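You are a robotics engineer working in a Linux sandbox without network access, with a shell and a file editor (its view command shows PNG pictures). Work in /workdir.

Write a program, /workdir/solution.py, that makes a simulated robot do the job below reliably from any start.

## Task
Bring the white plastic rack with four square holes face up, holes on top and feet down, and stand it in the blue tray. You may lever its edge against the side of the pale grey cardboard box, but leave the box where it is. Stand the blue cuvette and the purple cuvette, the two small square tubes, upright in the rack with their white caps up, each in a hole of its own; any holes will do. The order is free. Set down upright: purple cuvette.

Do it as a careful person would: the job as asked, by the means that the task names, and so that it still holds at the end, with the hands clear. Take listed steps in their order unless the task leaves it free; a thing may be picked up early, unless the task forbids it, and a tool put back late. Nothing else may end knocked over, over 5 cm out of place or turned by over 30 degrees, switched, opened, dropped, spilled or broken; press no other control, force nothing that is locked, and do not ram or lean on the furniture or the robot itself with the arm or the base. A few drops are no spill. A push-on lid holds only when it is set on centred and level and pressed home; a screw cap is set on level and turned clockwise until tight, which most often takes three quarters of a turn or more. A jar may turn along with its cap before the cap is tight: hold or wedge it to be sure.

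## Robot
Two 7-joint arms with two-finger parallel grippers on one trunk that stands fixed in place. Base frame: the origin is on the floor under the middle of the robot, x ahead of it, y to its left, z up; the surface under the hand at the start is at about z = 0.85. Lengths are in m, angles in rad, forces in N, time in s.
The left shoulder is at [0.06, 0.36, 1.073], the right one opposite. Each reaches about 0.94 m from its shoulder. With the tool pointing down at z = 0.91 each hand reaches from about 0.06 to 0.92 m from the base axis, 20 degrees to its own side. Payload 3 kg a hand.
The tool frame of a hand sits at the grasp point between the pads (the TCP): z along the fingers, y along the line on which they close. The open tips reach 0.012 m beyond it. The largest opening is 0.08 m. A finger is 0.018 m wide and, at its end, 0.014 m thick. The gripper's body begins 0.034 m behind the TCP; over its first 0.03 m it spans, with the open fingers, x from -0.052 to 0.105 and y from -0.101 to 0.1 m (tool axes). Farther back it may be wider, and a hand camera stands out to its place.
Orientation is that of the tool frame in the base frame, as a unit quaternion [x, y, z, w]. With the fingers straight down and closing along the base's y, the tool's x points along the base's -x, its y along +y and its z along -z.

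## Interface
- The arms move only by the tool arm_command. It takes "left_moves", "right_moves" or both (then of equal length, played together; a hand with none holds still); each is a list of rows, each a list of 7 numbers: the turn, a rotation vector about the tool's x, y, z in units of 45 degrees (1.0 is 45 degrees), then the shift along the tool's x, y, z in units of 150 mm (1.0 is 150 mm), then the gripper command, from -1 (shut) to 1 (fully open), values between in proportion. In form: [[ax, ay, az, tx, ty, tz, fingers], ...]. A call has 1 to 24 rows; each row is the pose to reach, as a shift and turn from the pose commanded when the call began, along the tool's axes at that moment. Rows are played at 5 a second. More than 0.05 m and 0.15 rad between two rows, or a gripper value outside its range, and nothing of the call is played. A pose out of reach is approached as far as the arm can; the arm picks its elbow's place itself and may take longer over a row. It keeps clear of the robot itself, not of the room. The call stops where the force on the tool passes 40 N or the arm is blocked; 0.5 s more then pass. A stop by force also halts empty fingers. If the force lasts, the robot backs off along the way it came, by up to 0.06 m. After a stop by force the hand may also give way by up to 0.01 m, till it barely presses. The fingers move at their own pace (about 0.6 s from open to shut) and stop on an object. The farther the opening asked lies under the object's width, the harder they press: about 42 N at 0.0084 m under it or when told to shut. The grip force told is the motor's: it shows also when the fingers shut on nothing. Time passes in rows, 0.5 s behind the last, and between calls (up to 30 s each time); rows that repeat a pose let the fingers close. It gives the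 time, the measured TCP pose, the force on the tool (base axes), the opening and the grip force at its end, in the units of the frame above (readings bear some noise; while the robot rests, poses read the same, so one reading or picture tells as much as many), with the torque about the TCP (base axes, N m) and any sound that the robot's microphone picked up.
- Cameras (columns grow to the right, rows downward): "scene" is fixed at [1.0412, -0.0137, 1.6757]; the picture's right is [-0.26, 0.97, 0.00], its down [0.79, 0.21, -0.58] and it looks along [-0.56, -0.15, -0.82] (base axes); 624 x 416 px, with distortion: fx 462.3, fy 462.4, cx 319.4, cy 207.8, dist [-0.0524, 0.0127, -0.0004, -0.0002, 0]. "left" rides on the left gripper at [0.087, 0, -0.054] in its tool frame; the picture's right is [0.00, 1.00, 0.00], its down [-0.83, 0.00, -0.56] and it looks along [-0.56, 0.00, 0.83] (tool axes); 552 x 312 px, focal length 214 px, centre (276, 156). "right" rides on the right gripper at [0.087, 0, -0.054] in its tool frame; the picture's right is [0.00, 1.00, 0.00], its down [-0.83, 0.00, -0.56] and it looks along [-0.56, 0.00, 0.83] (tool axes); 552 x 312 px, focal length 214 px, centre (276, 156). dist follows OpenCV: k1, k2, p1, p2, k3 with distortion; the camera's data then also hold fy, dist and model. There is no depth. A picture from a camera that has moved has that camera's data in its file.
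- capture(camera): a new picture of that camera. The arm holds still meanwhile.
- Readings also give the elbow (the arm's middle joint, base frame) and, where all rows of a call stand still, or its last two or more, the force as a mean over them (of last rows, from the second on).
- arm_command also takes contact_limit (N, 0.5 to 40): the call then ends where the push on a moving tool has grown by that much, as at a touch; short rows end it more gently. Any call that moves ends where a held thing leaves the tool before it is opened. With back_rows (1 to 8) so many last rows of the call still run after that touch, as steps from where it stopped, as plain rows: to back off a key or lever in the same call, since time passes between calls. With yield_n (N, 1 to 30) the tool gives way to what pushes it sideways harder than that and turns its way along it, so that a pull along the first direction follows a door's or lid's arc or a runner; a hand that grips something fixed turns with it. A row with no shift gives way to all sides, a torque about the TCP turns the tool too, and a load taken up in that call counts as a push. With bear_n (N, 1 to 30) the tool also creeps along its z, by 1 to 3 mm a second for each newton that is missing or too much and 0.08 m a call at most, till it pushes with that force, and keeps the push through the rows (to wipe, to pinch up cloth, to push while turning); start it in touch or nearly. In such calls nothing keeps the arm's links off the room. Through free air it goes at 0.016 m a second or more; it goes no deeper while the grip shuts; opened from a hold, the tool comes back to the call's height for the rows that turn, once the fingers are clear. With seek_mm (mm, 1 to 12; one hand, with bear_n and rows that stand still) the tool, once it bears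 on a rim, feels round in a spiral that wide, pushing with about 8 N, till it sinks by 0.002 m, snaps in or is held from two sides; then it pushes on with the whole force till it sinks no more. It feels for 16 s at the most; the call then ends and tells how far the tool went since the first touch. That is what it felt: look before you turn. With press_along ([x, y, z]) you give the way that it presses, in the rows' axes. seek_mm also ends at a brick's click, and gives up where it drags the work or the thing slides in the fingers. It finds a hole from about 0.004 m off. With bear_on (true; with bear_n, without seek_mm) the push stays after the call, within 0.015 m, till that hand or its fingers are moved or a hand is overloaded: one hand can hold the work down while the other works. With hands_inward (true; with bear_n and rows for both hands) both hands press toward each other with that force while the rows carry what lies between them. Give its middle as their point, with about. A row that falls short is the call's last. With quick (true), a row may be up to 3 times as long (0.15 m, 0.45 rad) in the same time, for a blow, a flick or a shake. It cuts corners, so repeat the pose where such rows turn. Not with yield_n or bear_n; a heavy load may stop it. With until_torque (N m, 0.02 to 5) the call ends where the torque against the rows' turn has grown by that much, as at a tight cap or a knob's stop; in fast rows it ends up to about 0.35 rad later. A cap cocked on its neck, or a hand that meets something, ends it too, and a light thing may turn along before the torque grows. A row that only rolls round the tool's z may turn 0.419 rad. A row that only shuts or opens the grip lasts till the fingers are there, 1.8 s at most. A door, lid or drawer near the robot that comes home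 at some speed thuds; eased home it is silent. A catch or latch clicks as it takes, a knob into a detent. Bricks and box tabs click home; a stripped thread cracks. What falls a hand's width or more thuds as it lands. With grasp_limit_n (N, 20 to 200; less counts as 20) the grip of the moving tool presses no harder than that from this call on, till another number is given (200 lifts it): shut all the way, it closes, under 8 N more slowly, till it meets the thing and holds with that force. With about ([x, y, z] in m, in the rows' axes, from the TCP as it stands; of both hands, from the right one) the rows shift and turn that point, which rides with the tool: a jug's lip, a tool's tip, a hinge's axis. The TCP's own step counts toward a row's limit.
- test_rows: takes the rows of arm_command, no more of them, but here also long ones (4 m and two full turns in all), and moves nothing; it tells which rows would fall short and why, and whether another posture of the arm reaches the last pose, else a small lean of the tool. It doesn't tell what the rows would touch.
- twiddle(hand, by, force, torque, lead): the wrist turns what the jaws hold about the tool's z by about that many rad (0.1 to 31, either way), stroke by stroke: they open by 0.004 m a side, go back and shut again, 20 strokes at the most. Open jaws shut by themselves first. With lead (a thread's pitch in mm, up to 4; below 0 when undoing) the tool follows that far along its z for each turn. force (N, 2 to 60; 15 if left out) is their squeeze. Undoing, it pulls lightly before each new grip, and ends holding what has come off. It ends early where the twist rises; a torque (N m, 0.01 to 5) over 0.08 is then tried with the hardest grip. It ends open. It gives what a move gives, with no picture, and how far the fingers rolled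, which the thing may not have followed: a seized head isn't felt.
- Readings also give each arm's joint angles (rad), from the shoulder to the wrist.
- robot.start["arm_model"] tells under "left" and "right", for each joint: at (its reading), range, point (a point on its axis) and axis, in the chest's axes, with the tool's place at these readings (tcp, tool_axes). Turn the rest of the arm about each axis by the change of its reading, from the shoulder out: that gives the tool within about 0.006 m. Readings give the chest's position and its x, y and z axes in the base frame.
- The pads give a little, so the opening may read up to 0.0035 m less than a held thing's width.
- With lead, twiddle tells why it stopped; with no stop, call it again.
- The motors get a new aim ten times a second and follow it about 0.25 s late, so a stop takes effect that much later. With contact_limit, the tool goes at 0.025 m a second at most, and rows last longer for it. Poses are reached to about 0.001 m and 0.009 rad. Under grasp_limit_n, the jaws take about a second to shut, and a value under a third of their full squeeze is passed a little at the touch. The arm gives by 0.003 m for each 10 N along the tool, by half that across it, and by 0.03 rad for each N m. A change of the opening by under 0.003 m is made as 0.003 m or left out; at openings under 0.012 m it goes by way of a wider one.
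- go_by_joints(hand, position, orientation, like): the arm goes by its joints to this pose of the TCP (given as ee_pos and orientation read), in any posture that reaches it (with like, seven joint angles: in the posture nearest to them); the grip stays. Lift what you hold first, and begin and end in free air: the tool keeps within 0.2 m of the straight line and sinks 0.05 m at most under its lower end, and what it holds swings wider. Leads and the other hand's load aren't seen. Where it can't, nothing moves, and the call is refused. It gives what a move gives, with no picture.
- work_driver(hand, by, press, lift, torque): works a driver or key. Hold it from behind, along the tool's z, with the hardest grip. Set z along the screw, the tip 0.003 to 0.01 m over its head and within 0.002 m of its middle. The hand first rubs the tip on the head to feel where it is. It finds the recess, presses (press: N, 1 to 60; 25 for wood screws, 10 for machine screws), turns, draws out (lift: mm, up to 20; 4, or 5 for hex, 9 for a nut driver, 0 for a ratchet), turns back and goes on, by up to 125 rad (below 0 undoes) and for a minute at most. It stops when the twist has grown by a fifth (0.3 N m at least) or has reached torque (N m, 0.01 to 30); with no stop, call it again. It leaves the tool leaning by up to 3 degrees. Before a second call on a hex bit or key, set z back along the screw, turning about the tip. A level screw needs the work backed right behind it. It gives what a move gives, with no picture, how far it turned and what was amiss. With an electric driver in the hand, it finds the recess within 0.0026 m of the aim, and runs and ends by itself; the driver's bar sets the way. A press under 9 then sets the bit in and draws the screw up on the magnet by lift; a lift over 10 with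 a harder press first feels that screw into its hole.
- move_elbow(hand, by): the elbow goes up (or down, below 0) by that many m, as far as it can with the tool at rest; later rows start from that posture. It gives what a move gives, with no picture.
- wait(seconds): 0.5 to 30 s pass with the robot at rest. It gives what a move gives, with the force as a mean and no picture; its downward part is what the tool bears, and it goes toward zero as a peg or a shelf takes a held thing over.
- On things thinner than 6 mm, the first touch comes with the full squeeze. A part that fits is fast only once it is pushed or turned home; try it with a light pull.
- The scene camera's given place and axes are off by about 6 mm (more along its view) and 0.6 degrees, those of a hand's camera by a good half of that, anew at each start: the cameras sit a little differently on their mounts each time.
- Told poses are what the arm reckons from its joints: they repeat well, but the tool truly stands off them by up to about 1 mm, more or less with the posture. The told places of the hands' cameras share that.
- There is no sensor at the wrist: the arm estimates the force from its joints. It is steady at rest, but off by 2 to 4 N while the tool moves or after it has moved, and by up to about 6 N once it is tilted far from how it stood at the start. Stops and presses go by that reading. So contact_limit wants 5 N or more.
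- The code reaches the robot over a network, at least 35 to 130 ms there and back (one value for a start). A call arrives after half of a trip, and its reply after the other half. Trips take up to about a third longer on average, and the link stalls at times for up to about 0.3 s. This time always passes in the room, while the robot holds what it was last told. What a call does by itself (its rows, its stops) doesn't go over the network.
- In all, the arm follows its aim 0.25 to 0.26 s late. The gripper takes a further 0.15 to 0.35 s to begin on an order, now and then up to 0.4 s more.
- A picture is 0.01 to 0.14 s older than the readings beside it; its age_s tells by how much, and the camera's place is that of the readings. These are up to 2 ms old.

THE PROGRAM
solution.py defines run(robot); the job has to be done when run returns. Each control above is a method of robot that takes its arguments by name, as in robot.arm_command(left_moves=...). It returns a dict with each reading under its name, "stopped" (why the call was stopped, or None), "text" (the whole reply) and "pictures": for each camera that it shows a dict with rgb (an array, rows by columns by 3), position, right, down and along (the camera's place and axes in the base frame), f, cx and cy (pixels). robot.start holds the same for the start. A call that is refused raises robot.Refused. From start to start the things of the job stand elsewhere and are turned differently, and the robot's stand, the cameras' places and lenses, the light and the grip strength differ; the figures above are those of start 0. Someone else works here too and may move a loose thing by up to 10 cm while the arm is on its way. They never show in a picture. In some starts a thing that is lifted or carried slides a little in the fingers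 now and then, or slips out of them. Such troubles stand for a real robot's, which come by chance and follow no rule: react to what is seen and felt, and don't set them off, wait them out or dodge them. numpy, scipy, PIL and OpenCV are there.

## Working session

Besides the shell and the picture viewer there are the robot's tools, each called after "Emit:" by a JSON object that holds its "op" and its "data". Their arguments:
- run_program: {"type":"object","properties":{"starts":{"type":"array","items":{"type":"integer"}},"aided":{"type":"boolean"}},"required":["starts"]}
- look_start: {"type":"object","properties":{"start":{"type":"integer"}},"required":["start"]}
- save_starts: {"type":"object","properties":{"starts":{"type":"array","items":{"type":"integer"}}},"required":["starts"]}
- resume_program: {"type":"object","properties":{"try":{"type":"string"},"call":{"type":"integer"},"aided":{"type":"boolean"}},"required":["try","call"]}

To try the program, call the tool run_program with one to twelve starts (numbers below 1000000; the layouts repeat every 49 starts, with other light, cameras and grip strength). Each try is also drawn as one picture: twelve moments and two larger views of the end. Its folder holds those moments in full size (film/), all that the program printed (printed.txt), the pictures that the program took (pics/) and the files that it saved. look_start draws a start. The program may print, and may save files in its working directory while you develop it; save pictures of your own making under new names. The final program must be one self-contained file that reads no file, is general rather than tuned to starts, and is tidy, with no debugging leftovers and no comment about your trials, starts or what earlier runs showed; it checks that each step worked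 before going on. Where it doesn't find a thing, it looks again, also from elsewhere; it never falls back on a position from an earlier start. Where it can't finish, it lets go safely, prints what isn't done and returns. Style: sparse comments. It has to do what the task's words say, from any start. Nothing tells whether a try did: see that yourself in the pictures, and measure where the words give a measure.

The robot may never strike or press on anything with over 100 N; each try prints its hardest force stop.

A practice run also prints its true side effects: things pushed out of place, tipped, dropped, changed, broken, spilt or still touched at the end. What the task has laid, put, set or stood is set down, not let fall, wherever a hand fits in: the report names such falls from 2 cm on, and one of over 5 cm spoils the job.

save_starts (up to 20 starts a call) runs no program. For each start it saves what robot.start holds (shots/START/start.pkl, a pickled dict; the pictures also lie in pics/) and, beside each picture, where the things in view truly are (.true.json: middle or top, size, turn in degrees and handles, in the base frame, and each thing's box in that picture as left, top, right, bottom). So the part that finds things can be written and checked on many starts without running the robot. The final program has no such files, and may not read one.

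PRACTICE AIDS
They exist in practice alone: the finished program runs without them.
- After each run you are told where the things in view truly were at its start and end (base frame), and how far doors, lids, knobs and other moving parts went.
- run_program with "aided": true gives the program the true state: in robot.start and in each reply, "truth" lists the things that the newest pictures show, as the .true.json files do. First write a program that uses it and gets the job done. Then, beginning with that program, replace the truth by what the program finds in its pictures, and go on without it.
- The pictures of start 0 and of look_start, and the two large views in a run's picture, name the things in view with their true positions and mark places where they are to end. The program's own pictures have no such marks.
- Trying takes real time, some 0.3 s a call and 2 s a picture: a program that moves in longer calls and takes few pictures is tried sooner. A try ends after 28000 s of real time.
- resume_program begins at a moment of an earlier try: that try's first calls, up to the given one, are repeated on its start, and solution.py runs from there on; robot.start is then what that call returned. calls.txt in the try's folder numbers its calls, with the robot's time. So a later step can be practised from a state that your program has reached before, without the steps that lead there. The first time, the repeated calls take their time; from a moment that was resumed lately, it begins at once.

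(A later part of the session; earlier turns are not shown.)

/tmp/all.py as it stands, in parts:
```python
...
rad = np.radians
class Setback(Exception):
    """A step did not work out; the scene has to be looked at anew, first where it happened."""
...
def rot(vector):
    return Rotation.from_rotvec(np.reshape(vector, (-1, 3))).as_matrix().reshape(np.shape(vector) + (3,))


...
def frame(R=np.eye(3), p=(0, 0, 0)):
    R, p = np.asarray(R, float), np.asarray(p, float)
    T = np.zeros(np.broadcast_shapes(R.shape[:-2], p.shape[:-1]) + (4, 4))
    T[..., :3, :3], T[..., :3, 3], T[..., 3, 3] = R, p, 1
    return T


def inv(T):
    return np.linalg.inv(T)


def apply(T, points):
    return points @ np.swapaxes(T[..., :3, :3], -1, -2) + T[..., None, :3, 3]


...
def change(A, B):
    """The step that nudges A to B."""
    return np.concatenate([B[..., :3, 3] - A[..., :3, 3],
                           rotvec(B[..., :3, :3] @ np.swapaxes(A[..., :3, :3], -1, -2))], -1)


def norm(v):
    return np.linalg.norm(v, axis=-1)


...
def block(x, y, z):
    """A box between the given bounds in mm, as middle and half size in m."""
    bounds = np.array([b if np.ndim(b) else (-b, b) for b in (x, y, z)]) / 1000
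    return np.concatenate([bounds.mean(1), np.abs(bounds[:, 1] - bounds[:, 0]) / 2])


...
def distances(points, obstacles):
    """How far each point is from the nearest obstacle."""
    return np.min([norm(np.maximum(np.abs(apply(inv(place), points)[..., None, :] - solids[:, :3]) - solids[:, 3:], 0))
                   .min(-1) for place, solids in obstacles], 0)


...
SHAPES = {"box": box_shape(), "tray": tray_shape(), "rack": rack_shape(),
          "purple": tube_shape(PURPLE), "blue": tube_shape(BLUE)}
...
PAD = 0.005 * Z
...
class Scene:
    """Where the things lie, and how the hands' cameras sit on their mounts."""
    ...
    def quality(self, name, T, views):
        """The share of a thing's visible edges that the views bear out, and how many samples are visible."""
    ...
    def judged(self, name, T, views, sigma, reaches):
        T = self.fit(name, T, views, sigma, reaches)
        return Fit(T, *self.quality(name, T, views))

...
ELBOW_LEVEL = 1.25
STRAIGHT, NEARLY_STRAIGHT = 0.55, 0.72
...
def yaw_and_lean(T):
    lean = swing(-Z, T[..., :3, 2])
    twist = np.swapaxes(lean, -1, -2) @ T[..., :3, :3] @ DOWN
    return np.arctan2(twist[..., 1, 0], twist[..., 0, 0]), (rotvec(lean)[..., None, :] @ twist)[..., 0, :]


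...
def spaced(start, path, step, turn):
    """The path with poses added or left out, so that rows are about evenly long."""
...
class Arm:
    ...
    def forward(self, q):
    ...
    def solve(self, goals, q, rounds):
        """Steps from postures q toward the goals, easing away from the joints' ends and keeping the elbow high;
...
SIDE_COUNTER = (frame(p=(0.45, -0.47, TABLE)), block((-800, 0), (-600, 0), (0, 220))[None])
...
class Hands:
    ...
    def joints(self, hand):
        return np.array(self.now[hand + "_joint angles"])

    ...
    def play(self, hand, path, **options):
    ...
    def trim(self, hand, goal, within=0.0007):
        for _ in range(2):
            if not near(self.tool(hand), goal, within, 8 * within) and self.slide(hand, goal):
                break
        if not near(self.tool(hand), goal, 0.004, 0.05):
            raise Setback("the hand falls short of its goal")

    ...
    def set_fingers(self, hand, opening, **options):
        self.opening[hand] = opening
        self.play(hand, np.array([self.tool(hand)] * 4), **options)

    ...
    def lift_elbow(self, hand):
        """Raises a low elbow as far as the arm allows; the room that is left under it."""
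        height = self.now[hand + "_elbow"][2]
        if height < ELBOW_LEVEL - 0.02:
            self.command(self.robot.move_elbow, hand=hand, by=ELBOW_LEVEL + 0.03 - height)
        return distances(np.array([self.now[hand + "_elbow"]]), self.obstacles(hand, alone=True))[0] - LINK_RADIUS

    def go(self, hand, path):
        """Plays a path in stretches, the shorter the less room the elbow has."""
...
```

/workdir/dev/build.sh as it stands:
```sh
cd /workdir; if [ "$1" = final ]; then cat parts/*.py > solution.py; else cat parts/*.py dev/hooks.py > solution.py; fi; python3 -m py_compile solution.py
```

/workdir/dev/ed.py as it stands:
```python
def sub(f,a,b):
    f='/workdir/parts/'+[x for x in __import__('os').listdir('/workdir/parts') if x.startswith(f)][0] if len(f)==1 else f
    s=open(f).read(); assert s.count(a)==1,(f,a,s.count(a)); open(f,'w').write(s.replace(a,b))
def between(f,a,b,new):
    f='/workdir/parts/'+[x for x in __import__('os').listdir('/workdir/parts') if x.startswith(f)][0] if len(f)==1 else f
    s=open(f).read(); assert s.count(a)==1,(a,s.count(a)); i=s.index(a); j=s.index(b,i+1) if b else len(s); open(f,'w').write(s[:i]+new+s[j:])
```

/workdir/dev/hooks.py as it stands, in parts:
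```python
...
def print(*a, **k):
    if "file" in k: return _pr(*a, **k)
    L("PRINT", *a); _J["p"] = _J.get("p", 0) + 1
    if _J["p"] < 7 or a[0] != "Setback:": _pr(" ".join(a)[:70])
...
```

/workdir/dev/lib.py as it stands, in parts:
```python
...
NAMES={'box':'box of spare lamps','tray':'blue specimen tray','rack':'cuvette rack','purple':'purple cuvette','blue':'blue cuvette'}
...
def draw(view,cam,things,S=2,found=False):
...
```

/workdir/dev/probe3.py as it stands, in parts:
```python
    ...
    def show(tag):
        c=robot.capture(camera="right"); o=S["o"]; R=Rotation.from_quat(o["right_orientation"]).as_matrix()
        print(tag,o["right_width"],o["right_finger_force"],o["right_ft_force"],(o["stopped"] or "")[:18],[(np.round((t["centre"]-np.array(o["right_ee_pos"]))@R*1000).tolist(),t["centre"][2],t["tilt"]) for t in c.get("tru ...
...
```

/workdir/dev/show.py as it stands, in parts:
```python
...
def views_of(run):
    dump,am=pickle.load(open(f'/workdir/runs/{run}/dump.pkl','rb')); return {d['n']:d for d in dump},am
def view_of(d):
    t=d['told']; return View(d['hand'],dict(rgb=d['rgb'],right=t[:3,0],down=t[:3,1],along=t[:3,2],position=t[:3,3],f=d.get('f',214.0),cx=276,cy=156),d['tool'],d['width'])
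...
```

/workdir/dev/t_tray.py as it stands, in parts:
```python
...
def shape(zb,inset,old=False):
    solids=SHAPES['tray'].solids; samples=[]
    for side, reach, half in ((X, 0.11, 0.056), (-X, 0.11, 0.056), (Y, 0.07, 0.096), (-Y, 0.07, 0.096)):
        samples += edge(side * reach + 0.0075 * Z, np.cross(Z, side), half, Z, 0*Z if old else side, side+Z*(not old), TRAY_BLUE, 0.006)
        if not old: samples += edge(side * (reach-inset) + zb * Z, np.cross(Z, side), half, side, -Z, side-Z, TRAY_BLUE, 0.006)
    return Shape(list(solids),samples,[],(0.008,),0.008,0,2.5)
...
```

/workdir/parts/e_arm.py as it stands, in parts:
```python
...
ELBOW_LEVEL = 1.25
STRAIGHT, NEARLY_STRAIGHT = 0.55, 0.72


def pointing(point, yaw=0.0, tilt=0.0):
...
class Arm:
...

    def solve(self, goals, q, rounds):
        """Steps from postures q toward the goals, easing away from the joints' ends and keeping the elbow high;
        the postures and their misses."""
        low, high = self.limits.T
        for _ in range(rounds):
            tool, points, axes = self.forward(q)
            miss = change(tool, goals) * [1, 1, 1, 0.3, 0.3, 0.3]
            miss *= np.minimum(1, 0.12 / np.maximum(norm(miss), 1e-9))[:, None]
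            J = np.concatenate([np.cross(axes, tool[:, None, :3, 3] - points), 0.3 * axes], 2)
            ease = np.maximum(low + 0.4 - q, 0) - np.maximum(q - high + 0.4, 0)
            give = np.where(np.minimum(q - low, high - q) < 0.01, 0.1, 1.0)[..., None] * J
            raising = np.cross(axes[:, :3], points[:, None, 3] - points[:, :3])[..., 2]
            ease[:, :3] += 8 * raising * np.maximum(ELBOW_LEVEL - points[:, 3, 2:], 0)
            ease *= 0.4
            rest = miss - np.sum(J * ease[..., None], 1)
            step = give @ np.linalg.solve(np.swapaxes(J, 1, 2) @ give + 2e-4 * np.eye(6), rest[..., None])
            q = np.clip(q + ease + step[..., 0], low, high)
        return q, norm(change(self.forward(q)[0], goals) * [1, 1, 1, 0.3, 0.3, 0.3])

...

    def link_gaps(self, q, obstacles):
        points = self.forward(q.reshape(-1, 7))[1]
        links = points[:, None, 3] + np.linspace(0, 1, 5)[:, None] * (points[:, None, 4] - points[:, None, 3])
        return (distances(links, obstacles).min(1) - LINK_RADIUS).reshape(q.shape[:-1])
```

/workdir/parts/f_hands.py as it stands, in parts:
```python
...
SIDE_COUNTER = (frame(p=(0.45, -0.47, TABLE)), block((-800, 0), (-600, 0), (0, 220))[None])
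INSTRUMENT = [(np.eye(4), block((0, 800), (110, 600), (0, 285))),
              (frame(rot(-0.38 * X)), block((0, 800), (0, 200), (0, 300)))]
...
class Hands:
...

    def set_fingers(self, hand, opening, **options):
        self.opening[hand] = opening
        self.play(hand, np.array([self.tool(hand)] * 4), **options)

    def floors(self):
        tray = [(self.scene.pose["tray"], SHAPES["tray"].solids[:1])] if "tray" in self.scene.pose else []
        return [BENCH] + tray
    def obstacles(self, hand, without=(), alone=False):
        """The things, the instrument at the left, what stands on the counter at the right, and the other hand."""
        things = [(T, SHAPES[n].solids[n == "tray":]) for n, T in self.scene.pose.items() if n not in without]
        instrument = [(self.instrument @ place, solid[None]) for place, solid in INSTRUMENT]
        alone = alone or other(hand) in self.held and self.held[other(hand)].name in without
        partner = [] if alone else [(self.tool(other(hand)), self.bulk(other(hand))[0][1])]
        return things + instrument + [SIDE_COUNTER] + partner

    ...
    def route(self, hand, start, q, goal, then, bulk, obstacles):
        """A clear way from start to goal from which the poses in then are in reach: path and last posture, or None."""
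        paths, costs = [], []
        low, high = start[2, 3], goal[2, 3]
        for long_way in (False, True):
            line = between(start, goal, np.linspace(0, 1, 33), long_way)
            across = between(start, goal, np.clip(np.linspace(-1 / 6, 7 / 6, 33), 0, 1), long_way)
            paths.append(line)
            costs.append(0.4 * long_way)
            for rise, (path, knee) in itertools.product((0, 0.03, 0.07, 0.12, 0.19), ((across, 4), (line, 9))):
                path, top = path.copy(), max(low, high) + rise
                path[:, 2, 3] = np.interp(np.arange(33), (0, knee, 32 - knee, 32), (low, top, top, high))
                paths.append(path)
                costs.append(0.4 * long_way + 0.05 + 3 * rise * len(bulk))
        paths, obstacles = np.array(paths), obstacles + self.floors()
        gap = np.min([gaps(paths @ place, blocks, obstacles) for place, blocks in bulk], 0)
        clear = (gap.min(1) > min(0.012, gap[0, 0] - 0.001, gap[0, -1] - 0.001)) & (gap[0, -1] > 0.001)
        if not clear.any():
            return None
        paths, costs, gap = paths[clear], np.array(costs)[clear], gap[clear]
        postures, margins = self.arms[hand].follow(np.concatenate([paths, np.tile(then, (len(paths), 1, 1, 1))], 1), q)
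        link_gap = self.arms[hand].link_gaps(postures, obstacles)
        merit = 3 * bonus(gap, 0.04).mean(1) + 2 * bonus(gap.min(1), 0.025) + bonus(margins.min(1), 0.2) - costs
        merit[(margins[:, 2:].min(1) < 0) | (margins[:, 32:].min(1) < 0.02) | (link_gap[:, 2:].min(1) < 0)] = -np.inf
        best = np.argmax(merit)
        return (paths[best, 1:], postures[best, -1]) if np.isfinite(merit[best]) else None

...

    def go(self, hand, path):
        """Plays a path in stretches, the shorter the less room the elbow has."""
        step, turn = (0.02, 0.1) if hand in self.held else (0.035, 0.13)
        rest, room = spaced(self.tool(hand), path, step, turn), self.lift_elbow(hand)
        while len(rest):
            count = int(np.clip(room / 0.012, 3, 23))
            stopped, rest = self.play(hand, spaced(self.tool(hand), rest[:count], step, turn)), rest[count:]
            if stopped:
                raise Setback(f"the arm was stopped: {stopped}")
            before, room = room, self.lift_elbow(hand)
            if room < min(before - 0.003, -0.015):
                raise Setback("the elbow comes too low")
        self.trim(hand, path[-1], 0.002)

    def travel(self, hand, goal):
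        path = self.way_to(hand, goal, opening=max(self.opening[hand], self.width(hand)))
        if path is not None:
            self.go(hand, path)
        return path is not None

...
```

```bash
cd /workdir; mkdir -p dev/bak5 && cp parts/*.py dev/bak5/; cat > /tmp/e1.py <<'E'
exec(open('dev/ed.py').read())
between('e','    def solve(self','    def link_gaps','''    def solve(self, goals, q, rounds, ease, lift):
        """Takes the least steps from postures q toward the goals, as the robot does; the postures and their margins.
        ease draws the joints off their ends, lift raises a low elbow."""
        low, high = self.limits.T
        for _ in range(rounds):
            tool, points, axes = self.forward(q)
            miss = change(tool, goals) * TURN_WEIGHT
            miss *= np.minimum(1, 0.12 / np.maximum(norm(miss), 1e-9))[:, None]
            J = np.concatenate([np.cross(axes, tool[:, None, :3, 3] - points), axes], 2) * TURN_WEIGHT
            wish = ease * (np.maximum(low + 0.4 - q, 0) - np.maximum(q - high + 0.4, 0))
            raising = np.cross(axes[:, :3], points[:, None, 3] - points[:, :3])[..., 2]
            wish[:, :3] += lift * raising * np.maximum(ELBOW_LEVEL - points[:, 3, 2:], 0)
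            rest, moved = miss - np.sum(J * wish[..., None], 1), q
            for _ in range(2):
                stuck = (moved < low) & (q < low + 0.01) | (moved > high) & (q > high - 0.01)
                give = np.where(stuck, 0.01, 1.0)[..., None] * J
                step = give @ np.linalg.solve(np.swapaxes(J, 1, 2) @ give + 2e-4 * np.eye(6), rest[..., None])
                moved = q + wish + step[..., 0]
            q = np.clip(moved, low, high)
        room = np.minimum(q - low, high - q)
        room[:, 5] = np.minimum(room[:, 5], np.abs(q[:, 5]) + 0.1)
        room[:, 6] += 0.1
        return q, np.where(norm(change(self.forward(q)[0], goals) * TURN_WEIGHT) < 0.004, room.min(1), -1)

    def reach(self, goals):
        """An easy posture for each goal, and how far it stays from the joints' ends (below 0: out of reach)."""
        away = goals[:, :3, 3] - 0.2 * goals[:, :3, 2] - self.points[0]
        q = np.tile([0, 0.1, 0, 2.0, 0, 1.2, 0], (len(goals), 1))
        q[:, 0] = np.arctan2(away[:, 1], away[:, 0]) * self.axes[0, 2]
        roll = (yaw_and_lean(goals)[0] - yaw_and_lean(self.forward(q)[0])[0]) * -self.axes[0, 2]
        middle = self.limits[6].mean()
        q[:, 6] = (roll - middle + np.pi) % (2 * np.pi) - np.pi + middle
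        q, margin = self.solve(goals, np.clip(q, *self.limits.T), 22, 0.4, 3.2)
        return q, np.minimum(margin, q[:, 3] - NEARLY_STRAIGHT)

    def follow(self, paths, q, lift=3.2):
        """The postures and their margins along several paths of equal length."""
        q, postures, margins = np.tile(q, (len(paths), 1)), [], []
        for k in range(paths.shape[1]):
            q, margin = self.solve(paths[:, k], q, 3, 0, lift)
            postures.append(q)
            margins.append(margin)
        return np.stack(postures, 1), np.stack(margins, 1)

''')
sub('e','STRAIGHT, NEARLY_STRAIGHT = 0.55, 0.72\n','STRAIGHT, NEARLY_STRAIGHT = 0.55, 0.72\nTURN_WEIGHT = np.repeat([1, 0.3], 3)\n')
between('f','    def go(self','    def travel','''    def go(self, hand, path):
        """Plays a path in stretches, the shorter the less room the elbow has and the faster it would sink."""
        arm, (step, turn) = self.arms[hand], (0.02, 0.1) if hand in self.held else (0.035, 0.13)
        rest, room = spaced(self.tool(hand), path, step, turn), self.lift_elbow(hand)
        while len(rest):
            heights = arm.forward(arm.follow(rest[None, :23], self.joints(hand), 0)[0][0])[1][:, 3, 2]
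            high = np.cumprod(heights > min(ELBOW_LEVEL - 0.04, heights[0] - 0.025)).sum()
            count = int(max(min(room / 0.012, high), 3))
            stopped, rest = self.play(hand, spaced(self.tool(hand), rest[:count], step, turn)), rest[count:]
            if stopped:
                raise Setback(f"the arm was stopped: {stopped}")
            before, room = room, self.lift_elbow(hand)
            if room < min(before - 0.003, -0.015):
                raise Setback("the elbow comes too low")
        self.trim(hand, path[-1], 0.002)

''')
sub('f','''        merit[(margins[:, 2:].min(1) < 0)''','''        merit -= 0.3 * np.abs(postures[:, -1, 2])
        merit[(margins[:, 2:].min(1) < 0)''')
sub('f','INSTRUMENT = [','TRUNK = (np.eye(4), block(130, 220, (0, 1100))[None])\nINSTRUMENT = [')
sub('f','return things + instrument + [SIDE_COUNTER] + partner','return things + instrument + [SIDE_COUNTER, TRUNK] + partner')
sub('f','''    def set_fingers(self, hand, opening, **options):
        self.opening[hand] = opening
        self.play(hand, np.array([self.tool(hand)] * 4), **options)
''','''    def set_fingers(self, hand, opening, **options):
        self.opening[hand] = opening
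        for _ in range(3):
            if not self.play(hand, np.array([self.tool(hand)] * 4), **options):
                break
''')
E
python3 /tmp/e1.py; cat dev/sim.py | head -80; sed -n 1,60p dev/drops.py
```

```text
# kinematics-only stand-in for the robot, to exercise the planner
exec(open('/workdir/dev/lib.py').read())
import json,time
np.set_printoptions(precision=2,suppress=True,linewidth=200)
def P(T): return "(%.0f %.0f %.0f|x %.2f %.2f %.2f z %.2f %.2f %.2f)" % (*(T[:3, 3] * 1000), *T[:3, 0], *T[:3, 2])
class Fake:
    class Refused(Exception): pass
    def __init__(s,n):
        s.start=pickle.load(open(f'/workdir/shots/{n}/start.pkl','rb')); s.now={k:v for k,v in s.start.items() if k!='pictures'}
        for h in PARKED: s.now[h+'_finger_force']=20
    def setq(s,h,q):
        T=s.job.hands.arms[h].forward(q[None])[0][0]; s.now=dict(s.now); s.now[h+'_joint angles']=q; s.now[h+'_ee_pos']=T[:3,3]; s.now[h+'_elbow']=s.job.hands.arms[h].forward(q[None])[1][0,3]; s.low=min(getattr(s,'low',2),s.now['right_elbow'][2]); s.now[h+'_orientation']=Rotation.from_matrix(T[:3,:3]).as_quat(); s.now['stopped']=None; return s.now
    def run(s,k):
        h='left' if 'left_moves' in k else 'right'; r=np.array(k[h+'_moves']); p=s.job.hands.tool(h)@frame(rot(r[:,:3]*rad(45)),r[:,3:6]*0.15)
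        q,m=s.job.hands.arms[h].follow(np.repeat(p,2,0)[None],s.job.hands.joints(h)); return h,r,p,q[0,-1],m[0,1::2]
    def test_rows(s,**k): return dict(text='fall short' if (s.run(k)[4]<0).any() else 'ok')
    def arm_command(s,**k):
        h,r,p,q,m=s.run(k); s.setq(h,q); w=(r[-1,6]+1)*0.04
        s.now[h+'_width']=w if w>0.001 else s.want[h]; return s.now
    def move_elbow(s,**k): return s.now
    def go_by_joints(s,hand,like,**k): return s.setq(hand,np.array(like))
class Sim(Job):
    def picture(s,h): pass
    def look(s,h,w=None): pass
    def survey(s):
        s.hands.park('left') if 'left' not in s.hands.held else None
        if s.focus is not None: s.log.append('v%d'%len(s.views_from(next(iter(s.hands.held),'right'),s.around(s.focus),3)))
        else: s.hands.travel('right',pointing((0.53,-0.24,0.94),20))
        return set(SHAPES)
    def close_on(s,h,n,g):
        gr=inv(g)@s.scene.pose[n]; s.hands.robot.want[h]=2*gripped(n,gr)[3+np.argmax(np.abs(gr[1,:3]))]; s.log.append(f"{h[0]}:{n}{'L' if abs(gr[1,0])>0.9 else ''}"); Job.close_on(s,h,n,g)
        if s.verbose: print('grasp',h,n,P(g),'grip',P(gr))
    def plan_place(s,h):
        o=Job.plan_place(s,h); s.log.append('>'+o[0]+('F' if o[0]=='bench' and o[1][2,2 if s.hands.held[h].name=='rack' else 0]<0.9 else ''))
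        if s.verbose: print('place',o[0],P(o[1]),'tool',P(o[2][-1]),'top',o[2][:,2,3].max())
        return o
def layout(n):
    tr={}
    for f in glob.glob(f'/workdir/shots/{n}/pics/*.true.json'):
        j=json.load(open(f)); 
        for t in (j if isinstance(j,list) else j.get('things',j.get('truth'))): tr[t['name']]=t
    o={k:true_pose(k,tr[NAMES[k]]) for k in ('rack','purple','blue')}
    t=tr['coupon tray']; o['tray']=frame(rot(Z*rad(t['yaw'])),np.array(t['top'])+0.004*Z)
    o['box']=frame(rot(-Z*np.pi/2),(o['blue'][0,3]+0.29,o['blue'][1,3]-0.076,0.91))
    return o
def simulate(n,poses,verbose=False):
    r=Fake(n); j=r.job=Sim(r); r.want={}; j.log=[]; j.verbose=verbose; j.hands.now=r.now; j.scene.pose.update(poses)
    j.near_edge=float(np.clip(poses['box'][0,3]-0.26,0.44,0.6)); j.hands.instrument=frame(p=poses['box'][:3,3]*(1,1,0)+(-0.25,0.315,TABLE))
    global print
    old=print
    def pr(*a):
        if a[0]=='Setback:':
            j.log.append('!'+a[1][:25])
            if sum(x[0]=='!' for x in j.log)>2: raise StopIteration
        else: old(*a)
    print=pr
    try: ok=j.work()
    except StopIteration: ok=False
    print=old
    return ok,j
if __name__=='__main__':
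    for n in map(int,sys.argv[1:]):
        t=time.time(); ok,j=simulate(n,layout(n),len(sys.argv)==2); print(n,ok,' '.join(j.log),'%.0fs'%(time.time()-t),'elbow %.2f'%j.hands.robot.low,flush=True)
import sys
src=open('/workdir/dev/sim.py').read().split("if __name__")[0]
exec(src)
def rest(xy,yaw,things):
    # lowest resting pose over pitch
    pitch=rad(np.arange(-60,61,1.5)); R=rot(yaw*Z)@rot(np.outer(pitch,Y))
    lo,hi=np.full(len(R),0.85),np.full(len(R),0.95)
    for _ in range(12):
        m=(lo+hi)/2; T=frame(R,np.column_stack([np.tile(xy,(len(R),1)),m]))
        free=gaps(T,SHAPES['blue'].solids,things)>-0.0001
        lo,hi=np.where(free,lo,m),np.where(free,m,hi)
    i=np.argmin(hi+1e-4*np.abs(pitch)); return frame(R[i],(*xy,hi[i]))
def case(seed):
    g=np.random.default_rng(seed); n=int(g.integers(49)); o=layout(n)
    r=Fake(n); j=r.job=Sim(r); j.scene.pose.update(o); j.scene.pose.pop('rack')
    t,l=j.in_tray(); o['rack']=t[np.argmax(l)]
    if g.random()<0.6: o['blue']=o['rack']@SEATS[g.integers(4)]
    mode=g.choice(['tray','tray','tray','bench'])
    things=[BENCH]+[(T,SHAPES[k].solids) for k,T in o.items() if k!='purple']
    while True:
        xy=apply(o['tray'],(g.uniform(-1,1,3)*(0.125,0.085,0))[None])[0,:2] if mode=='tray' else np.array([o['box'][0,3]-0.36+g.uniform(0,0.3),g.uniform(-0.45,0.0)])
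        T=rest(xy,g.uniform(0,6.28),things)
        if T[2,3]<0.875 or T[2,3]<0.883 and abs(T[2,0])<0.05 and g.random()<0.3: break
    o['purple']=T; return n,o,mode
if __name__=='__main__':
  for seed in map(int,sys.argv[1:]):
    n,o,mode=case(seed); t=time.time(); T=inv(o['tray'])@o['purple']; w=o['purple'].copy(); Tr=inv(o['rack'])@w
    ok,j=simulate(n,o,len(sys.argv)==2)
    print(seed,'L%d'%n,'OK ' if ok else 'BAD',mode,'xy',(w[:2,3]*1000).round(),'tray',(T[:2,3]*1000).round(),'rack',(Tr[:2,3]*1000).round(),'ax',Tr[:3,0].round(1),'z%.0f'%(w[2,3]*1000-850),' '.join(j.log).replace('r:',''),'%.0fs'%(time.time()-t),flush=True)
```

```bash
cd /workdir; grep -n "" runs/021_start12/log.txt | cut -c1-260 | sed -n 18,75p
```

```text
18:  51.9 c040    arm_command right {'contact_limit': 6} z0.8687 e1.33 w0.0320 21.5 [1.7, 0.1, -1.4] ["stopped in row 11 (right hand): the force on the tool changed by as much as was asked; the commanded pose now lies on the row's line, as far along as the too
19:  55.0 c040 lower 0.5 
20:  59.8 c044 refit rack d[-0.8  0.5 -0.4] r[-0.   0.1 -0.2] q0.92/127 ERR[-0.5  1.6 -0.5] tilt0 
21:  59.8 c045 plan_pick right blue at (510.1 -172.1 856.4|x -0.01 1.00 0.00 z -0.00 -0.00 1.00) tool (509.9 -150.8 865.1|x -0.01 0.97 -0.26 z 0.00 -0.26 -0.97) grip (-18.3 -0.0 13.9|x 0.97 0.00 -0.26 z -0.26 0.00 -0.97) open 0.031 
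22:  64.3 c047 refit purple d[-0.1 -0.8  0. ] r[ 0.   0.  -0.7] q0.21/52 ERR[0.1 1.3 0.2] tilt89 
23:  64.3 c047 seek purple 1v (456.6 -45.7 882.6|x 0.00 0.00 1.00 z -0.98 -0.20 0.00) q0.00/0 ERR[-73.4 248.3  26.6] tilt89 
24:  64.3 c047 refit blue d[-0.4 -0.7 -0.1] r[ 0.   0.  -0.7] q0.93/52 ERR[-0.3  1.3  0.4] tilt89 
25:  64.3 c048    arm_command right {'contact_limit': 9} z0.8647 e1.33 w0.0309 0.1 [0.7, 2.2, 0.2] []
26:  69.2 c051    arm_command right {'grasp_limit_n': 28} z0.8647 e1.33 w0.0122 22.2 [1.7, 2.3, -1.7] []
27:  72.8 c053 in_hand blue (-18.4 -0.0 14.0|x 0.96 0.00 -0.27 z -0.27 -0.00 -0.96) d[ 0.1 -0.   0.6] r[-0.   0.9  0. ] q0.62/18 ERR[-0.2  1.1 -0.6] tilt89 
28:  72.8 c054 plan_place right bench (541.0 -190.0 876.0|x 0.00 0.00 1.00 z -0.50 -0.87 0.00) tool (536.7 -197.3 932.5|x 0.13 0.23 0.96 z 0.48 0.83 -0.27) top 0.962 
29:  78.0 c056 in_hand blue (-18.4 -0.6 14.0|x 0.97 0.00 -0.26 z -0.26 -0.00 -0.97) d[ 0.  -0.6  0. ] r[-0.  -0.6  0.1] q0.80/19 ERR[0.1 1.9 0.4] tilt1 
30:  78.0 c057    arm_command right {'contact_limit': 9} z0.9208 e1.36 w0.0122 22.3 [3.5, -1.9, -2.0] []
31:  80.9 c060 in_hand blue (-18.2 -0.9 14.4|x 0.97 0.00 -0.26 z -0.26 -0.00 -0.97) d[ 0.2 -0.3  0.5] r[ 0.  -0.1  0.1] q0.83/22 ERR[0.  2.  0.3] tilt1 
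32:  80.9 c061    arm_command right {'contact_limit': 6} z0.8981 e1.35 w0.0122 21.8 [3.0, -3.9, -0.9] ["stopped in row 21 (right hand): the force on the tool changed by as much as was asked; the commanded pose now lies on the row's line, as far along as the to
33:  85.8 c061 lower 0.7 
34:  90.6 c065 refit blue d[0.5 0.2 0. ] r[-0.   0.   0.4] q0.91/52 ERR[0.4 2.2 0. ] tilt0 
35:  90.6 c066 plan_pick right blue at (541.4 -189.8 876.0|x 0.00 0.00 1.00 z -0.49 -0.87 0.00) tool (541.4 -189.8 885.0|x 0.87 -0.49 -0.00 z -0.00 -0.00 -1.00) grip (-0.0 0.0 9.0|x -0.00 -0.00 -1.00 z 0.00 1.00 0.00) open 0.031 
36: 101.4 c070 refit blue d[-1.5  0.4  0.1] r[-0.  -0.  -1.9] q0.93/52 ERR[-1.   2.5  0.1] tilt0 
37: 102.4 c072    arm_command right {'contact_limit': 9} z0.8851 e1.28 w0.0303 0.2 [1.4, 2.4, -0.7] []
38: 106.8 c075    arm_command right {'grasp_limit_n': 28} z0.8853 e1.28 w0.0109 22.1 [2.6, 0.3, -2.2] []
39: 110.2 c077 in_hand blue (-5.3 -0.2 9.7|x 0.22 0.00 -0.97 z 0.00 1.00 0.00) d[-4.7 -0.2  0.5] r[  0.  -13.1  -0.1] q0.65/25 ERR[ 8.9 -3.5 -0.3] tilt31 
40: 110.2 c078 plan_place right hole (523.2 -31.9 882.5|x 0.00 0.00 1.00 z 0.20 -0.98 0.00) tool (526.2 -31.4 953.1|x 0.96 0.20 0.22 z 0.22 0.04 -0.98) top 0.953 
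41: 113.7 c080 in_hand blue (-5.7 -0.5 9.9|x 0.23 -0.00 -0.97 z 0.00 1.00 -0.00) d[-0.4 -0.3  0.2] r[-0.1 -0.2 -0. ] q0.58/27 ERR[8.6 4.3 1.3] tilt43 
42: 113.7 c080 refit rack d[ 0.2 -0.5  0.2] r[ 0.  -0.  -0.1] q0.95/73 ERR[-0.2  1.1 -0.3] tilt0 
43: 113.7 c081    arm_command right {'contact_limit': 9} z0.9161 e1.28 w0.0105 22.2 [0.7, 0.1, -1.9] []
44: 116.6 c082 in_hand blue (9.9 0.0 1.3|x 0.41 0.01 -0.91 z 0.01 1.00 0.01) d[15.6  0.5 -8.6] r[  0.5 -11.2  -0.3] q0.69/26 ERR[21.7  6.  14.1] tilt44 
45: 116.6 c082 refit rack d[-0.2 -0.3 -0.2] r[-0.   0.1  0. ] q0.87/55 ERR[-0.4  0.8 -0.4] tilt0 
46: 116.6 c082 PRINT Setback: the blue is no longer over its hole
47: 126.5 c088 in_hand blue (9.3 0.6 1.4|x 0.42 0.00 -0.91 z 0.01 1.00 0.01) d[-0.7  0.5  0. ] r[-0.1 -0.4 -0. ] q0.62/24 ERR[-22.2  -9.4   7.7] tilt30 
48: 130.1 c091 in_hand blue (8.4 0.6 1.3|x 0.42 0.00 -0.91 z 0.01 1.00 0.01) d[-0.9  0.  -0.1] r[ 0.  -0.2  0. ] q0.64/25 ERR[ -2.4 -21.6   7.6] tilt31 
49: 133.7 c094 in_hand blue (8.6 -0.1 1.3|x 0.42 0.01 -0.91 z 0.01 1.00 0.01) d[ 0.2 -0.7  0. ] r[0.2 0.3 0. ] q0.64/23 ERR[ 19.3 -11.2   7.5] tilt31 
50: 133.7 c094 identify 3v missing [] box:0.93/41 tray:0.98/231 purple:0.64/30 ERR[0.2 2.1 0.2] tilt89 rack:0.85/299 ERR[-0.5  2.  -0.4] tilt0 undone ['purple', 'blue'] 
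51: 133.7 c095 plan_place right bench (571.0 -190.0 876.0|x 0.00 0.00 1.00 z -0.50 -0.87 0.00) tool (563.7 -185.8 908.6|x 0.78 -0.46 0.42 z 0.36 -0.22 -0.91) top 0.978 
52: 136.6 c097 in_hand blue (9.3 -0.1 0.8|x 0.41 0.01 -0.91 z 0.01 1.00 0.01) d[ 0.7 -0.1 -0.5] r[0.  0.6 0. ] q0.66/23 ERR[16.3 -7.9 17.1] tilt56 
53: 136.6 c098    arm_command right {'contact_limit': 9} z0.8968 e1.32 w0.0105 22.3 [-0.2, 0.3, -0.5] []
54: 139.2 c100 in_hand blue (9.4 -0.3 1.3|x 0.41 0.01 -0.91 z 0.01 1.00 0.01) d[ 0.1 -0.2  0.5] r[ 0.  -0.2  0. ] q0.63/23 ERR[16.7 -7.8 17.4] tilt55 
55: 139.2 c101    arm_command right {'contact_limit': 6} z0.8845 e1.32 w0.0105 21.7 [0.2, -1.5, -0.8] ["stopped in row 12 (right hand): the force on the tool changed by as much as was asked; the commanded pose now lies on the row's line, as far along as the to
56: 142.9 c101 lower 11.6 
57: 147.9 c105 refit blue d[-6.8  1.7  0.7] r[ -0.2   0.5 -20.4] q0.46/52 ERR[ 15.2 -12.3  20.7] tilt89 
58: 147.9 c105 seek blue 1v (549.4 -174.0 856.5|x -0.70 0.72 -0.00 z -0.00 -0.00 1.00) q0.81/52 ERR[0.4 2.  0.5] tilt89 
59: 147.9 c106 plan_pick right blue at (549.4 -174.0 856.5|x -0.70 0.72 -0.00 z -0.00 0.00 1.00) tool (534.6 -158.7 865.1|x -0.67 0.69 -0.26 z 0.18 -0.19 -0.97) grip (-18.3 0.0 13.9|x 0.97 -0.00 -0.26 z -0.26 0.00 -0.97) open 0.031 
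60: 155.8 c109 refit blue d[ 0.3  0.7 -0.1] r[ 0.   0.  -0.4] q0.91/52 ERR[0.7 2.7 0.4] tilt89 
61: 156.8 c111    arm_command right {'contact_limit': 9} z0.8653 e1.34 w0.0306 0.0 [1.1, 0.2, -1.5] []
62: 159.6 c112    arm_command right {'grasp_limit_n': 28} z0.8653 e1.34 w0.0122 22.1 [1.1, 0.1, -1.5] []
63: 163.0 c114 in_hand blue (-18.5 -0.0 13.9|x 0.97 0.00 -0.26 z -0.26 -0.00 -0.97) d[-0.1 -0.  -0.3] r[-0.   0.2  0. ] q0.28/14 ERR[0.4 1.6 0.1] tilt89 
64: 163.0 c115 plan_place right bench (541.0 -190.0 876.0|x 0.00 0.00 1.00 z -0.50 -0.87 0.00) tool (536.5 -197.7 932.4|x 0.13 0.22 0.97 z 0.48 0.84 -0.26) top 0.962 
65: 169.6 c118 in_hand blue (-18.1 -0.1 15.0|x 0.96 0.00 -0.27 z -0.27 -0.00 -0.96) d[ 0.3 -0.1  0.8] r[0.  0.5 0. ] q0.68/18 ERR[-0.1  1.8  0.8] tilt2 
66: 169.6 c119    arm_command right {'contact_limit': 9} z0.9204 e1.36 w0.0122 22.6 [2.0, -1.1, -2.3] []
67: 172.7 c122 in_hand blue (-18.1 -0.7 14.8|x 0.96 0.00 -0.27 z -0.27 -0.00 -0.96) d[-0.  -0.6 -0.1] r[-0.   0.1  0.1] q0.79/17 ERR[0.1 1.6 0.1] tilt1 
68: 172.7 c123    arm_command right {'contact_limit': 6} z0.8978 e1.35 w0.0122 22.2 [3.1, -2.1, 0.7] ["stopped in row 21 (right hand): the force on the tool changed by as much as was asked; the commanded pose now lies on the row's line, as far along as the too
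69: 177.7 c123 lower 0.4 
70: 182.5 c127 refit blue d[ 0.3 -0.4  0. ] r[ 0.  -0.   0.3] q0.89/52 ERR[0.3 1.6 0. ] tilt0 
71: 182.5 c128 plan_pick right blue at (541.3 -190.4 876.0|x -0.00 -0.00 1.00 z -0.49 -0.87 -0.00) tool (541.3 -190.4 885.0|x -0.49 -0.87 -0.00 z 0.00 0.00 -1.00) grip (-0.0 0.0 9.0|x -0.00 0.00 -1.00 z 1.00 0.00 -0.00) open 0.031 
72: 190.4 c131 refit blue d[-1.1  0.3  0. ] r[ 0.  -0.  -1.3] q0.93/52 ERR[-0.8  1.9  0. ] tilt0 
73: 191.4 c133    arm_command right {'contact_limit': 9} z0.8849 e1.36 w0.0303 0.0 [0.4, 0.5, -1.0] []
74: 195.1 c135    arm_command right {'grasp_limit_n': 28} z0.8849 e1.36 w0.0119 21.8 [2.1, 1.1, -0.6] []
75: 198.4 c137 in_hand blue (-0.7 0.1 8.6|x -0.01 0.00 -1.00 z 1.00 -0.00 -0.01) d[-0.9  0.1 -0.2] r[ 0.   0.6 -0. ] q0.73/34 ERR[0.1 2.1 0.1] tilt1 
```

```bash
cd /workdir; grep -h "grasp_limit_n': 28" runs/0*/log.txt | grep -o "w0\.[0-9]*" | sort | uniq -c | tr '\n' ' '; echo; grep -A1 "grasp_limit_n': 28.* w0\.01\(0\|1[0-5]\)" runs/0*/log.txt | cut -c1-250 | head -60
```

```text
      1 w0.0000       1 w0.0109       1 w0.0112       1 w0.0113       1 w0.0114       2 w0.0116      11 w0.0119      34 w0.0120       8 w0.0121      82 w0.0122      41 w0.0123      23 w0.0124      12 w0.0125       3 w0.0126       1 w0.0127       9 w0.0129      24 w0.0130      12 w0.0131       1 w0.0138       1 w0.0146       1 w0.0513 
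runs/011_start38/log.txt: 281.9 c211    arm_command right {'grasp_limit_n': 28} z0.8628 e1.36 w0.0112 29.1 [-1.4, 0.6, 2.6] []
runs/011_start38/log.txt- 285.2 c213 in_hand purple (13.7 -0.2 6.3|x 1.00 -0.00 0.00 z 0.00 -0.00 -1.00) d[ 0.2 -0.2 -0.2] r[-0.   0.  -0.1] q0.87/28 ERR[-0.2 -0.2  0.4] tilt89 
--
runs/021_start0/log.txt: 262.2 c180    arm_command right {'grasp_limit_n': 28} z0.8632 e1.34 w0.0113 26.6 [0.7, 0.7, -1.0] ['stops so far: 1, the hardest at 40 N']
runs/021_start0/log.txt- 264.7 c181    arm_command right {} z0.8988 e1.35 w0.0113 26.7 [0.2, 0.3, -1.5] ['stops so far: 1, the hardest at 40 N']
--
runs/021_start12/log.txt: 106.8 c075    arm_command right {'grasp_limit_n': 28} z0.8853 e1.28 w0.0109 22.1 [2.6, 0.3, -2.2] []
runs/021_start12/log.txt- 110.2 c077 in_hand blue (-5.3 -0.2 9.7|x 0.22 0.00 -0.97 z 0.00 1.00 0.00) d[-4.7 -0.2  0.5] r[  0.  -13.1  -0.1] q0.65/25 ERR[ 8.9 -3.5 -0.3] tilt31 
--
runs/021_start45/log.txt: 423.7 c332    arm_command right {'grasp_limit_n': 28} z0.8635 e1.39 w0.0114 26.2 [0.4, 0.1, 0.7] []
runs/021_start45/log.txt- 427.0 c334 in_hand purple (5.7 0.1 6.8|x -1.00 -0.00 -0.01 z 0.01 -0.00 -1.00) d[ 1.3  0.1 -0.3] r[-0.  -0.6  0. ] q0.88/26 ERR[-0.5  0.5  0.8] tilt89 
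```

```bash
cd /workdir; cat > /tmp/s.py <<'E'
exec(open('dev/show.py').read().split('if __name__')[0])
E
cat dev/show.py | head -50; python3 dev/show.py /tmp/a.png 4 021_start12 70,226,140,326,300,3 77,226,140,326,300,3 80,226,140,326,300,3 82,226,140,326,300,3
```

```text
# show.py out run n[,x0,y0,x1,y1,scale] ... : pictures of a run by call number, with the believed poses drawn
exec(open('/workdir/dev/lib.py').read())
def views_of(run):
    dump,am=pickle.load(open(f'/workdir/runs/{run}/dump.pkl','rb')); return {d['n']:d for d in dump},am
def view_of(d):
    t=d['told']; return View(d['hand'],dict(rgb=d['rgb'],right=t[:3,0],down=t[:3,1],along=t[:3,2],position=t[:3,3],f=d.get('f',214.0),cx=276,cy=156),d['tool'],d['width'])
if __name__=='__main__':
    out=sys.argv[1]; ims=[]; cols=int(sys.argv[2]); run=None
    for a in sys.argv[3:]:
        if 'start' in a: run=a; D,_=views_of(run); continue
        mark=a.endswith('m'); p=[float(x) for x in a.rstrip('m').split(',')]; d=D[int(p[0])]; S=int(p[5]) if len(p)>5 else 1
        v=view_of(d); th=dict(d['pose']); 
        if d['hand'] in d['held']: n,g=d['held'][d['hand']][:2]; th[n]=d['tool']@g
        im=draw(v,v.told@d['mount'][d['hand']],th if mark else {},S)
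        if len(p)>1: im=im[int(p[2])*S:int(p[4])*S,int(p[1])*S:int(p[3])*S]
        im=im.copy(); cv2.putText(im,f"{run[4:]} {int(p[0])}",(2,12),0,0.45,(0,255,255),1); ims.append(im)
    h=max(i.shape[0] for i in ims); w=max(i.shape[1] for i in ims); rows=-(-len(ims)//cols)
    M=np.zeros((rows*h,cols*w,3),np.uint8)
    for k,i in enumerate(ims): M[k//cols*h:k//cols*h+i.shape[0],k%cols*w:k%cols*w+i.shape[1]]=i
    cv2.imwrite(out,M)
```

View /tmp/a.png

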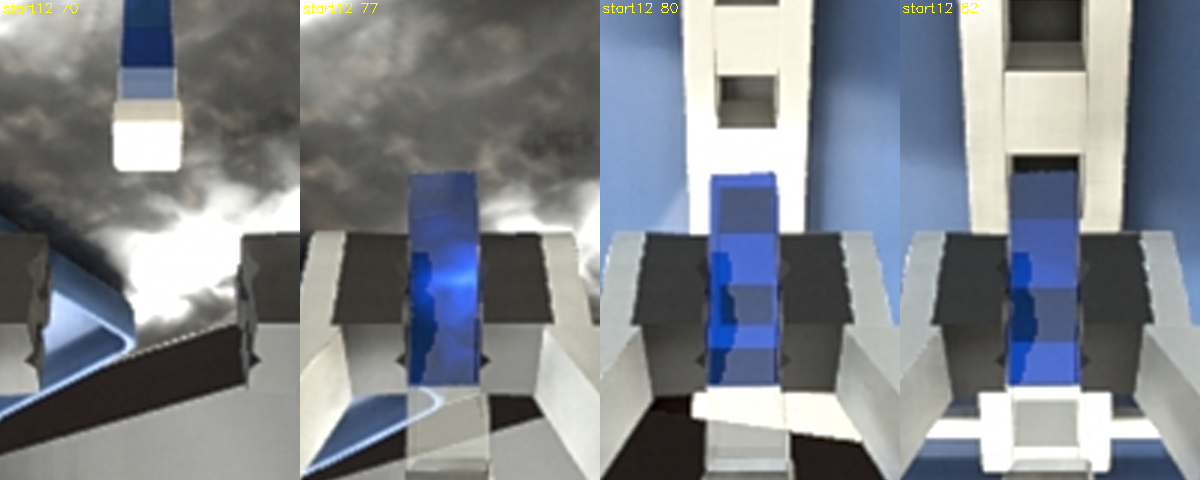

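```bash
cd /workdir; cat dev/lib.py | head -40; cat dev/t_hand.py; sh dev/build.sh
```

```text
import sys,glob,pickle,os
src=''.join(open(f).read() for f in sorted(glob.glob('/workdir/parts/*.py')))
exec(compile(src,'/tmp/all.py','exec'),globals()); open('/tmp/all.py','w').write(src)
NAMES={'box':'box of spare lamps','tray':'blue specimen tray','rack':'cuvette rack','purple':'purple cuvette','blue':'blue cuvette'}
def tool_of(r,h): return frame(Rotation.from_quat(r[h+'_orientation']).as_matrix(),r[h+'_ee_pos'])
def load(d):
    out,truth,am=pickle.load(open(d+'/out.pkl','rb'))
    return [View('right',c['pictures']['right'],tool_of(r,'right'),r['right_width']) for r,c in out],truth
def true_pose(n,t):
    yaw=rad(t['yaw']); p=t['centre']
    if n in('box','tray'): return frame(rot(Z*yaw),p)
    if n in TUBES: return frame(rot(Z*np.pi/2),[p[0],p[1],0.8564])
    if t['tilt']==180: return frame(rot(Z*yaw)@rot(X*np.pi),p)
    return frame(rot(Z*yaw)@rot(Y*rad(t['tilt'])),p)
def draw(view,cam,things,S=2,found=False):
    im=cv2.resize(view.rgb[:,:,::-1].astype(np.uint8),None,fx=S,fy=S,interpolation=cv2.INTER_CUBIC)
    for n,T in things.items():
        sh=SHAPES[n]; M=inv(cam)@T
        m=view.match(sh,M,[(SHAPES[o],inv(cam)@U) for o,U in things.items() if o!=n],2)
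        r,pts,_=view.misses(sh,M,m)
        for u,rr,s in zip(view.pixels(pts),r,m[3]):
            cv2.circle(im,tuple(int(round(a*16)) for a in (u+0.5)*S-0.5),int(16*max(1,S/3)),(0,200,0) if abs(rr)<1.2 and s>0.2 else (0,0,255),-1,cv2.LINE_AA,4)
    return im
exec(open('/workdir/dev/show.py').read().split("if __name__")[0])
import time
np.set_printoptions(precision=1,suppress=True,linewidth=200)
bad=n=0; Q=[]
for run in sys.argv[1:]:
    D,_=views_of(run); sc=Scene(); last=None
    for k,d in D.items():
        if d['hand'] not in d['held']: last=None; continue
        name,g=d['held'][d['hand']][:2]
        if last is not None and hand==d['hand']: g=last
        hand=d['hand']
        sc.mount=d['mount']; v=view_of(d); t0=time.time(); f=sc.in_hand(name,g,v); last=f.pose if f.share>0.4 else g
        t=(d['truth'] or {}).get(NAMES[name]); 
        if not t: continue
        T=d['tool']@last; e=(T[:3,3]-t['centre'])*1000; tilt=np.degrees(np.arccos(T[2,2 if name=='rack' else 0])); n+=1; Q.append(f.share)
        if norm(e)>3 or abs(tilt-t['tilt'])>4: bad+=1; print(run,k,name,e,'tilt %.0f/%d'%(tilt,t['tilt']),'q%.2f/%d'%f[1:],'%.1fs'%(time.time()-t0),last[:3,0],last[:3,3]*1000)
print(bad,n,np.percentile(Q,[2,10,50])*100)
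```

```bash
cd /workdir; cat > /tmp/t.py <<'E'
exec(open('/workdir/dev/show.py').read().split("if __name__")[0])
np.set_printoptions(precision=2,suppress=True,linewidth=200)
D,_=views_of('021_start12'); ims=[]
for k in (77,80,82,88,97):
    d=D[k]; v=view_of(d); t=d['truth'][NAMES['blue']]; c=apply(inv(d['tool']),np.array([t['centre']]))[0]
    print(k,'true centre in tool',c*1000,t['tilt'],t.get('yaw'))
    sc=Scene(); sc.mount=d['mount']
    g0=D[77]['held']['right'][1]
    for ang in (-31,31):
        g=frame(rot(rad(ang)*Y)@g0[:3,:3],c*(1,0,1))
        local,views=Scene(),[copy.copy(v)]; local.mount=sc.mount; views[0].told=inv(v.tool@g)@v.told
        across=np.abs(g[1,:3])>0.9
        slid = np.concatenate([np.where(across, 0.0004, 0.005), np.where(across, 0.15, 0.006)])
        q0=local.quality('blue',np.eye(4),views)
        f=local.judged('blue',np.eye(4),views,slid,(4,2.5,2)); G=g@f.pose
        print('  ',ang,'q0 %.2f/%d'%q0,'fit %.2f/%d'%f[1:],G[:3,3]*1000,G[:3,0],'pad dist',distances(PAD[None], [(G, SHAPES['blue'].solids)])*1000)
        if k==77: ims.append(draw(v,v.told@d['mount']['right'],{'blue':d['tool']@G},4)[140*4:,226*4:326*4])
    if k==77: ims.append(draw(v,v.told@d['mount']['right'],{'blue':d['tool']@D[80]['held']['right'][1]},4)[140*4:,226*4:326*4])
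cv2.imwrite('/tmp/a.png',np.hstack(ims))
E
OMP_NUM_THREADS=1 python3 /tmp/t.py
```

```text
77 true centre in tool [-14.75   1.48   9.45] 31 155.0
   -31 q0 0.28/16 fit 0.37/20 [-17.21  -0.25  10.67] [ 0.48 -0.   -0.87] pad dist [5.9]
   31 q0 0.36/19 fit 0.79/15 [-14.75  -0.08   8.29] [-0.62  0.   -0.79] pad dist [7.23]
80 true centre in tool [-15.05   1.95   9.1 ] 43 -161.0
   -31 q0 0.33/19 fit 0.32/20 [-16.76  -0.2   10.28] [ 0.49 -0.   -0.87] pad dist [5.6]
   31 q0 0.49/19 fit 0.80/15 [-15.41  -0.21   8.65] [-0.6 -0.  -0.8] pad dist [8.08]
82 true centre in tool [-15.14   1.54   9.89] 44 -161.0
   -31 q0 0.25/17 fit 0.25/17 [-15.16  -0.     9.83] [ 0.51 -0.   -0.86] pad dist [4.16]
   31 q0 0.49/18 fit 0.72/16 [-14.14  -0.11   8.75] [-0.61 -0.   -0.79] pad dist [7.06]
88 true centre in tool [-14.8   -0.41   9.2 ] 30 32.0
   -31 q0 0.35/17 fit 0.44/17 [-13.13   0.16   8.97] [ 0.51  0.   -0.86] pad dist [2.92]
   31 q0 0.36/18 fit 0.68/14 [-15.59   0.1    9.19] [-0.6  0.  -0.8] pad dist [8.58]
97 true centre in tool [-14.28   1.28   8.73] 56 159.0
   -31 q0 0.25/18 fit 0.40/18 [-18.69   0.13  11.64] [ 0.45  0.   -0.89] pad dist [7.29]
   31 q0 0.38/18 fit 0.82/15 [-14.41  -0.34   8.03] [-0.62  0.   -0.78] pad dist [6.75]
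```

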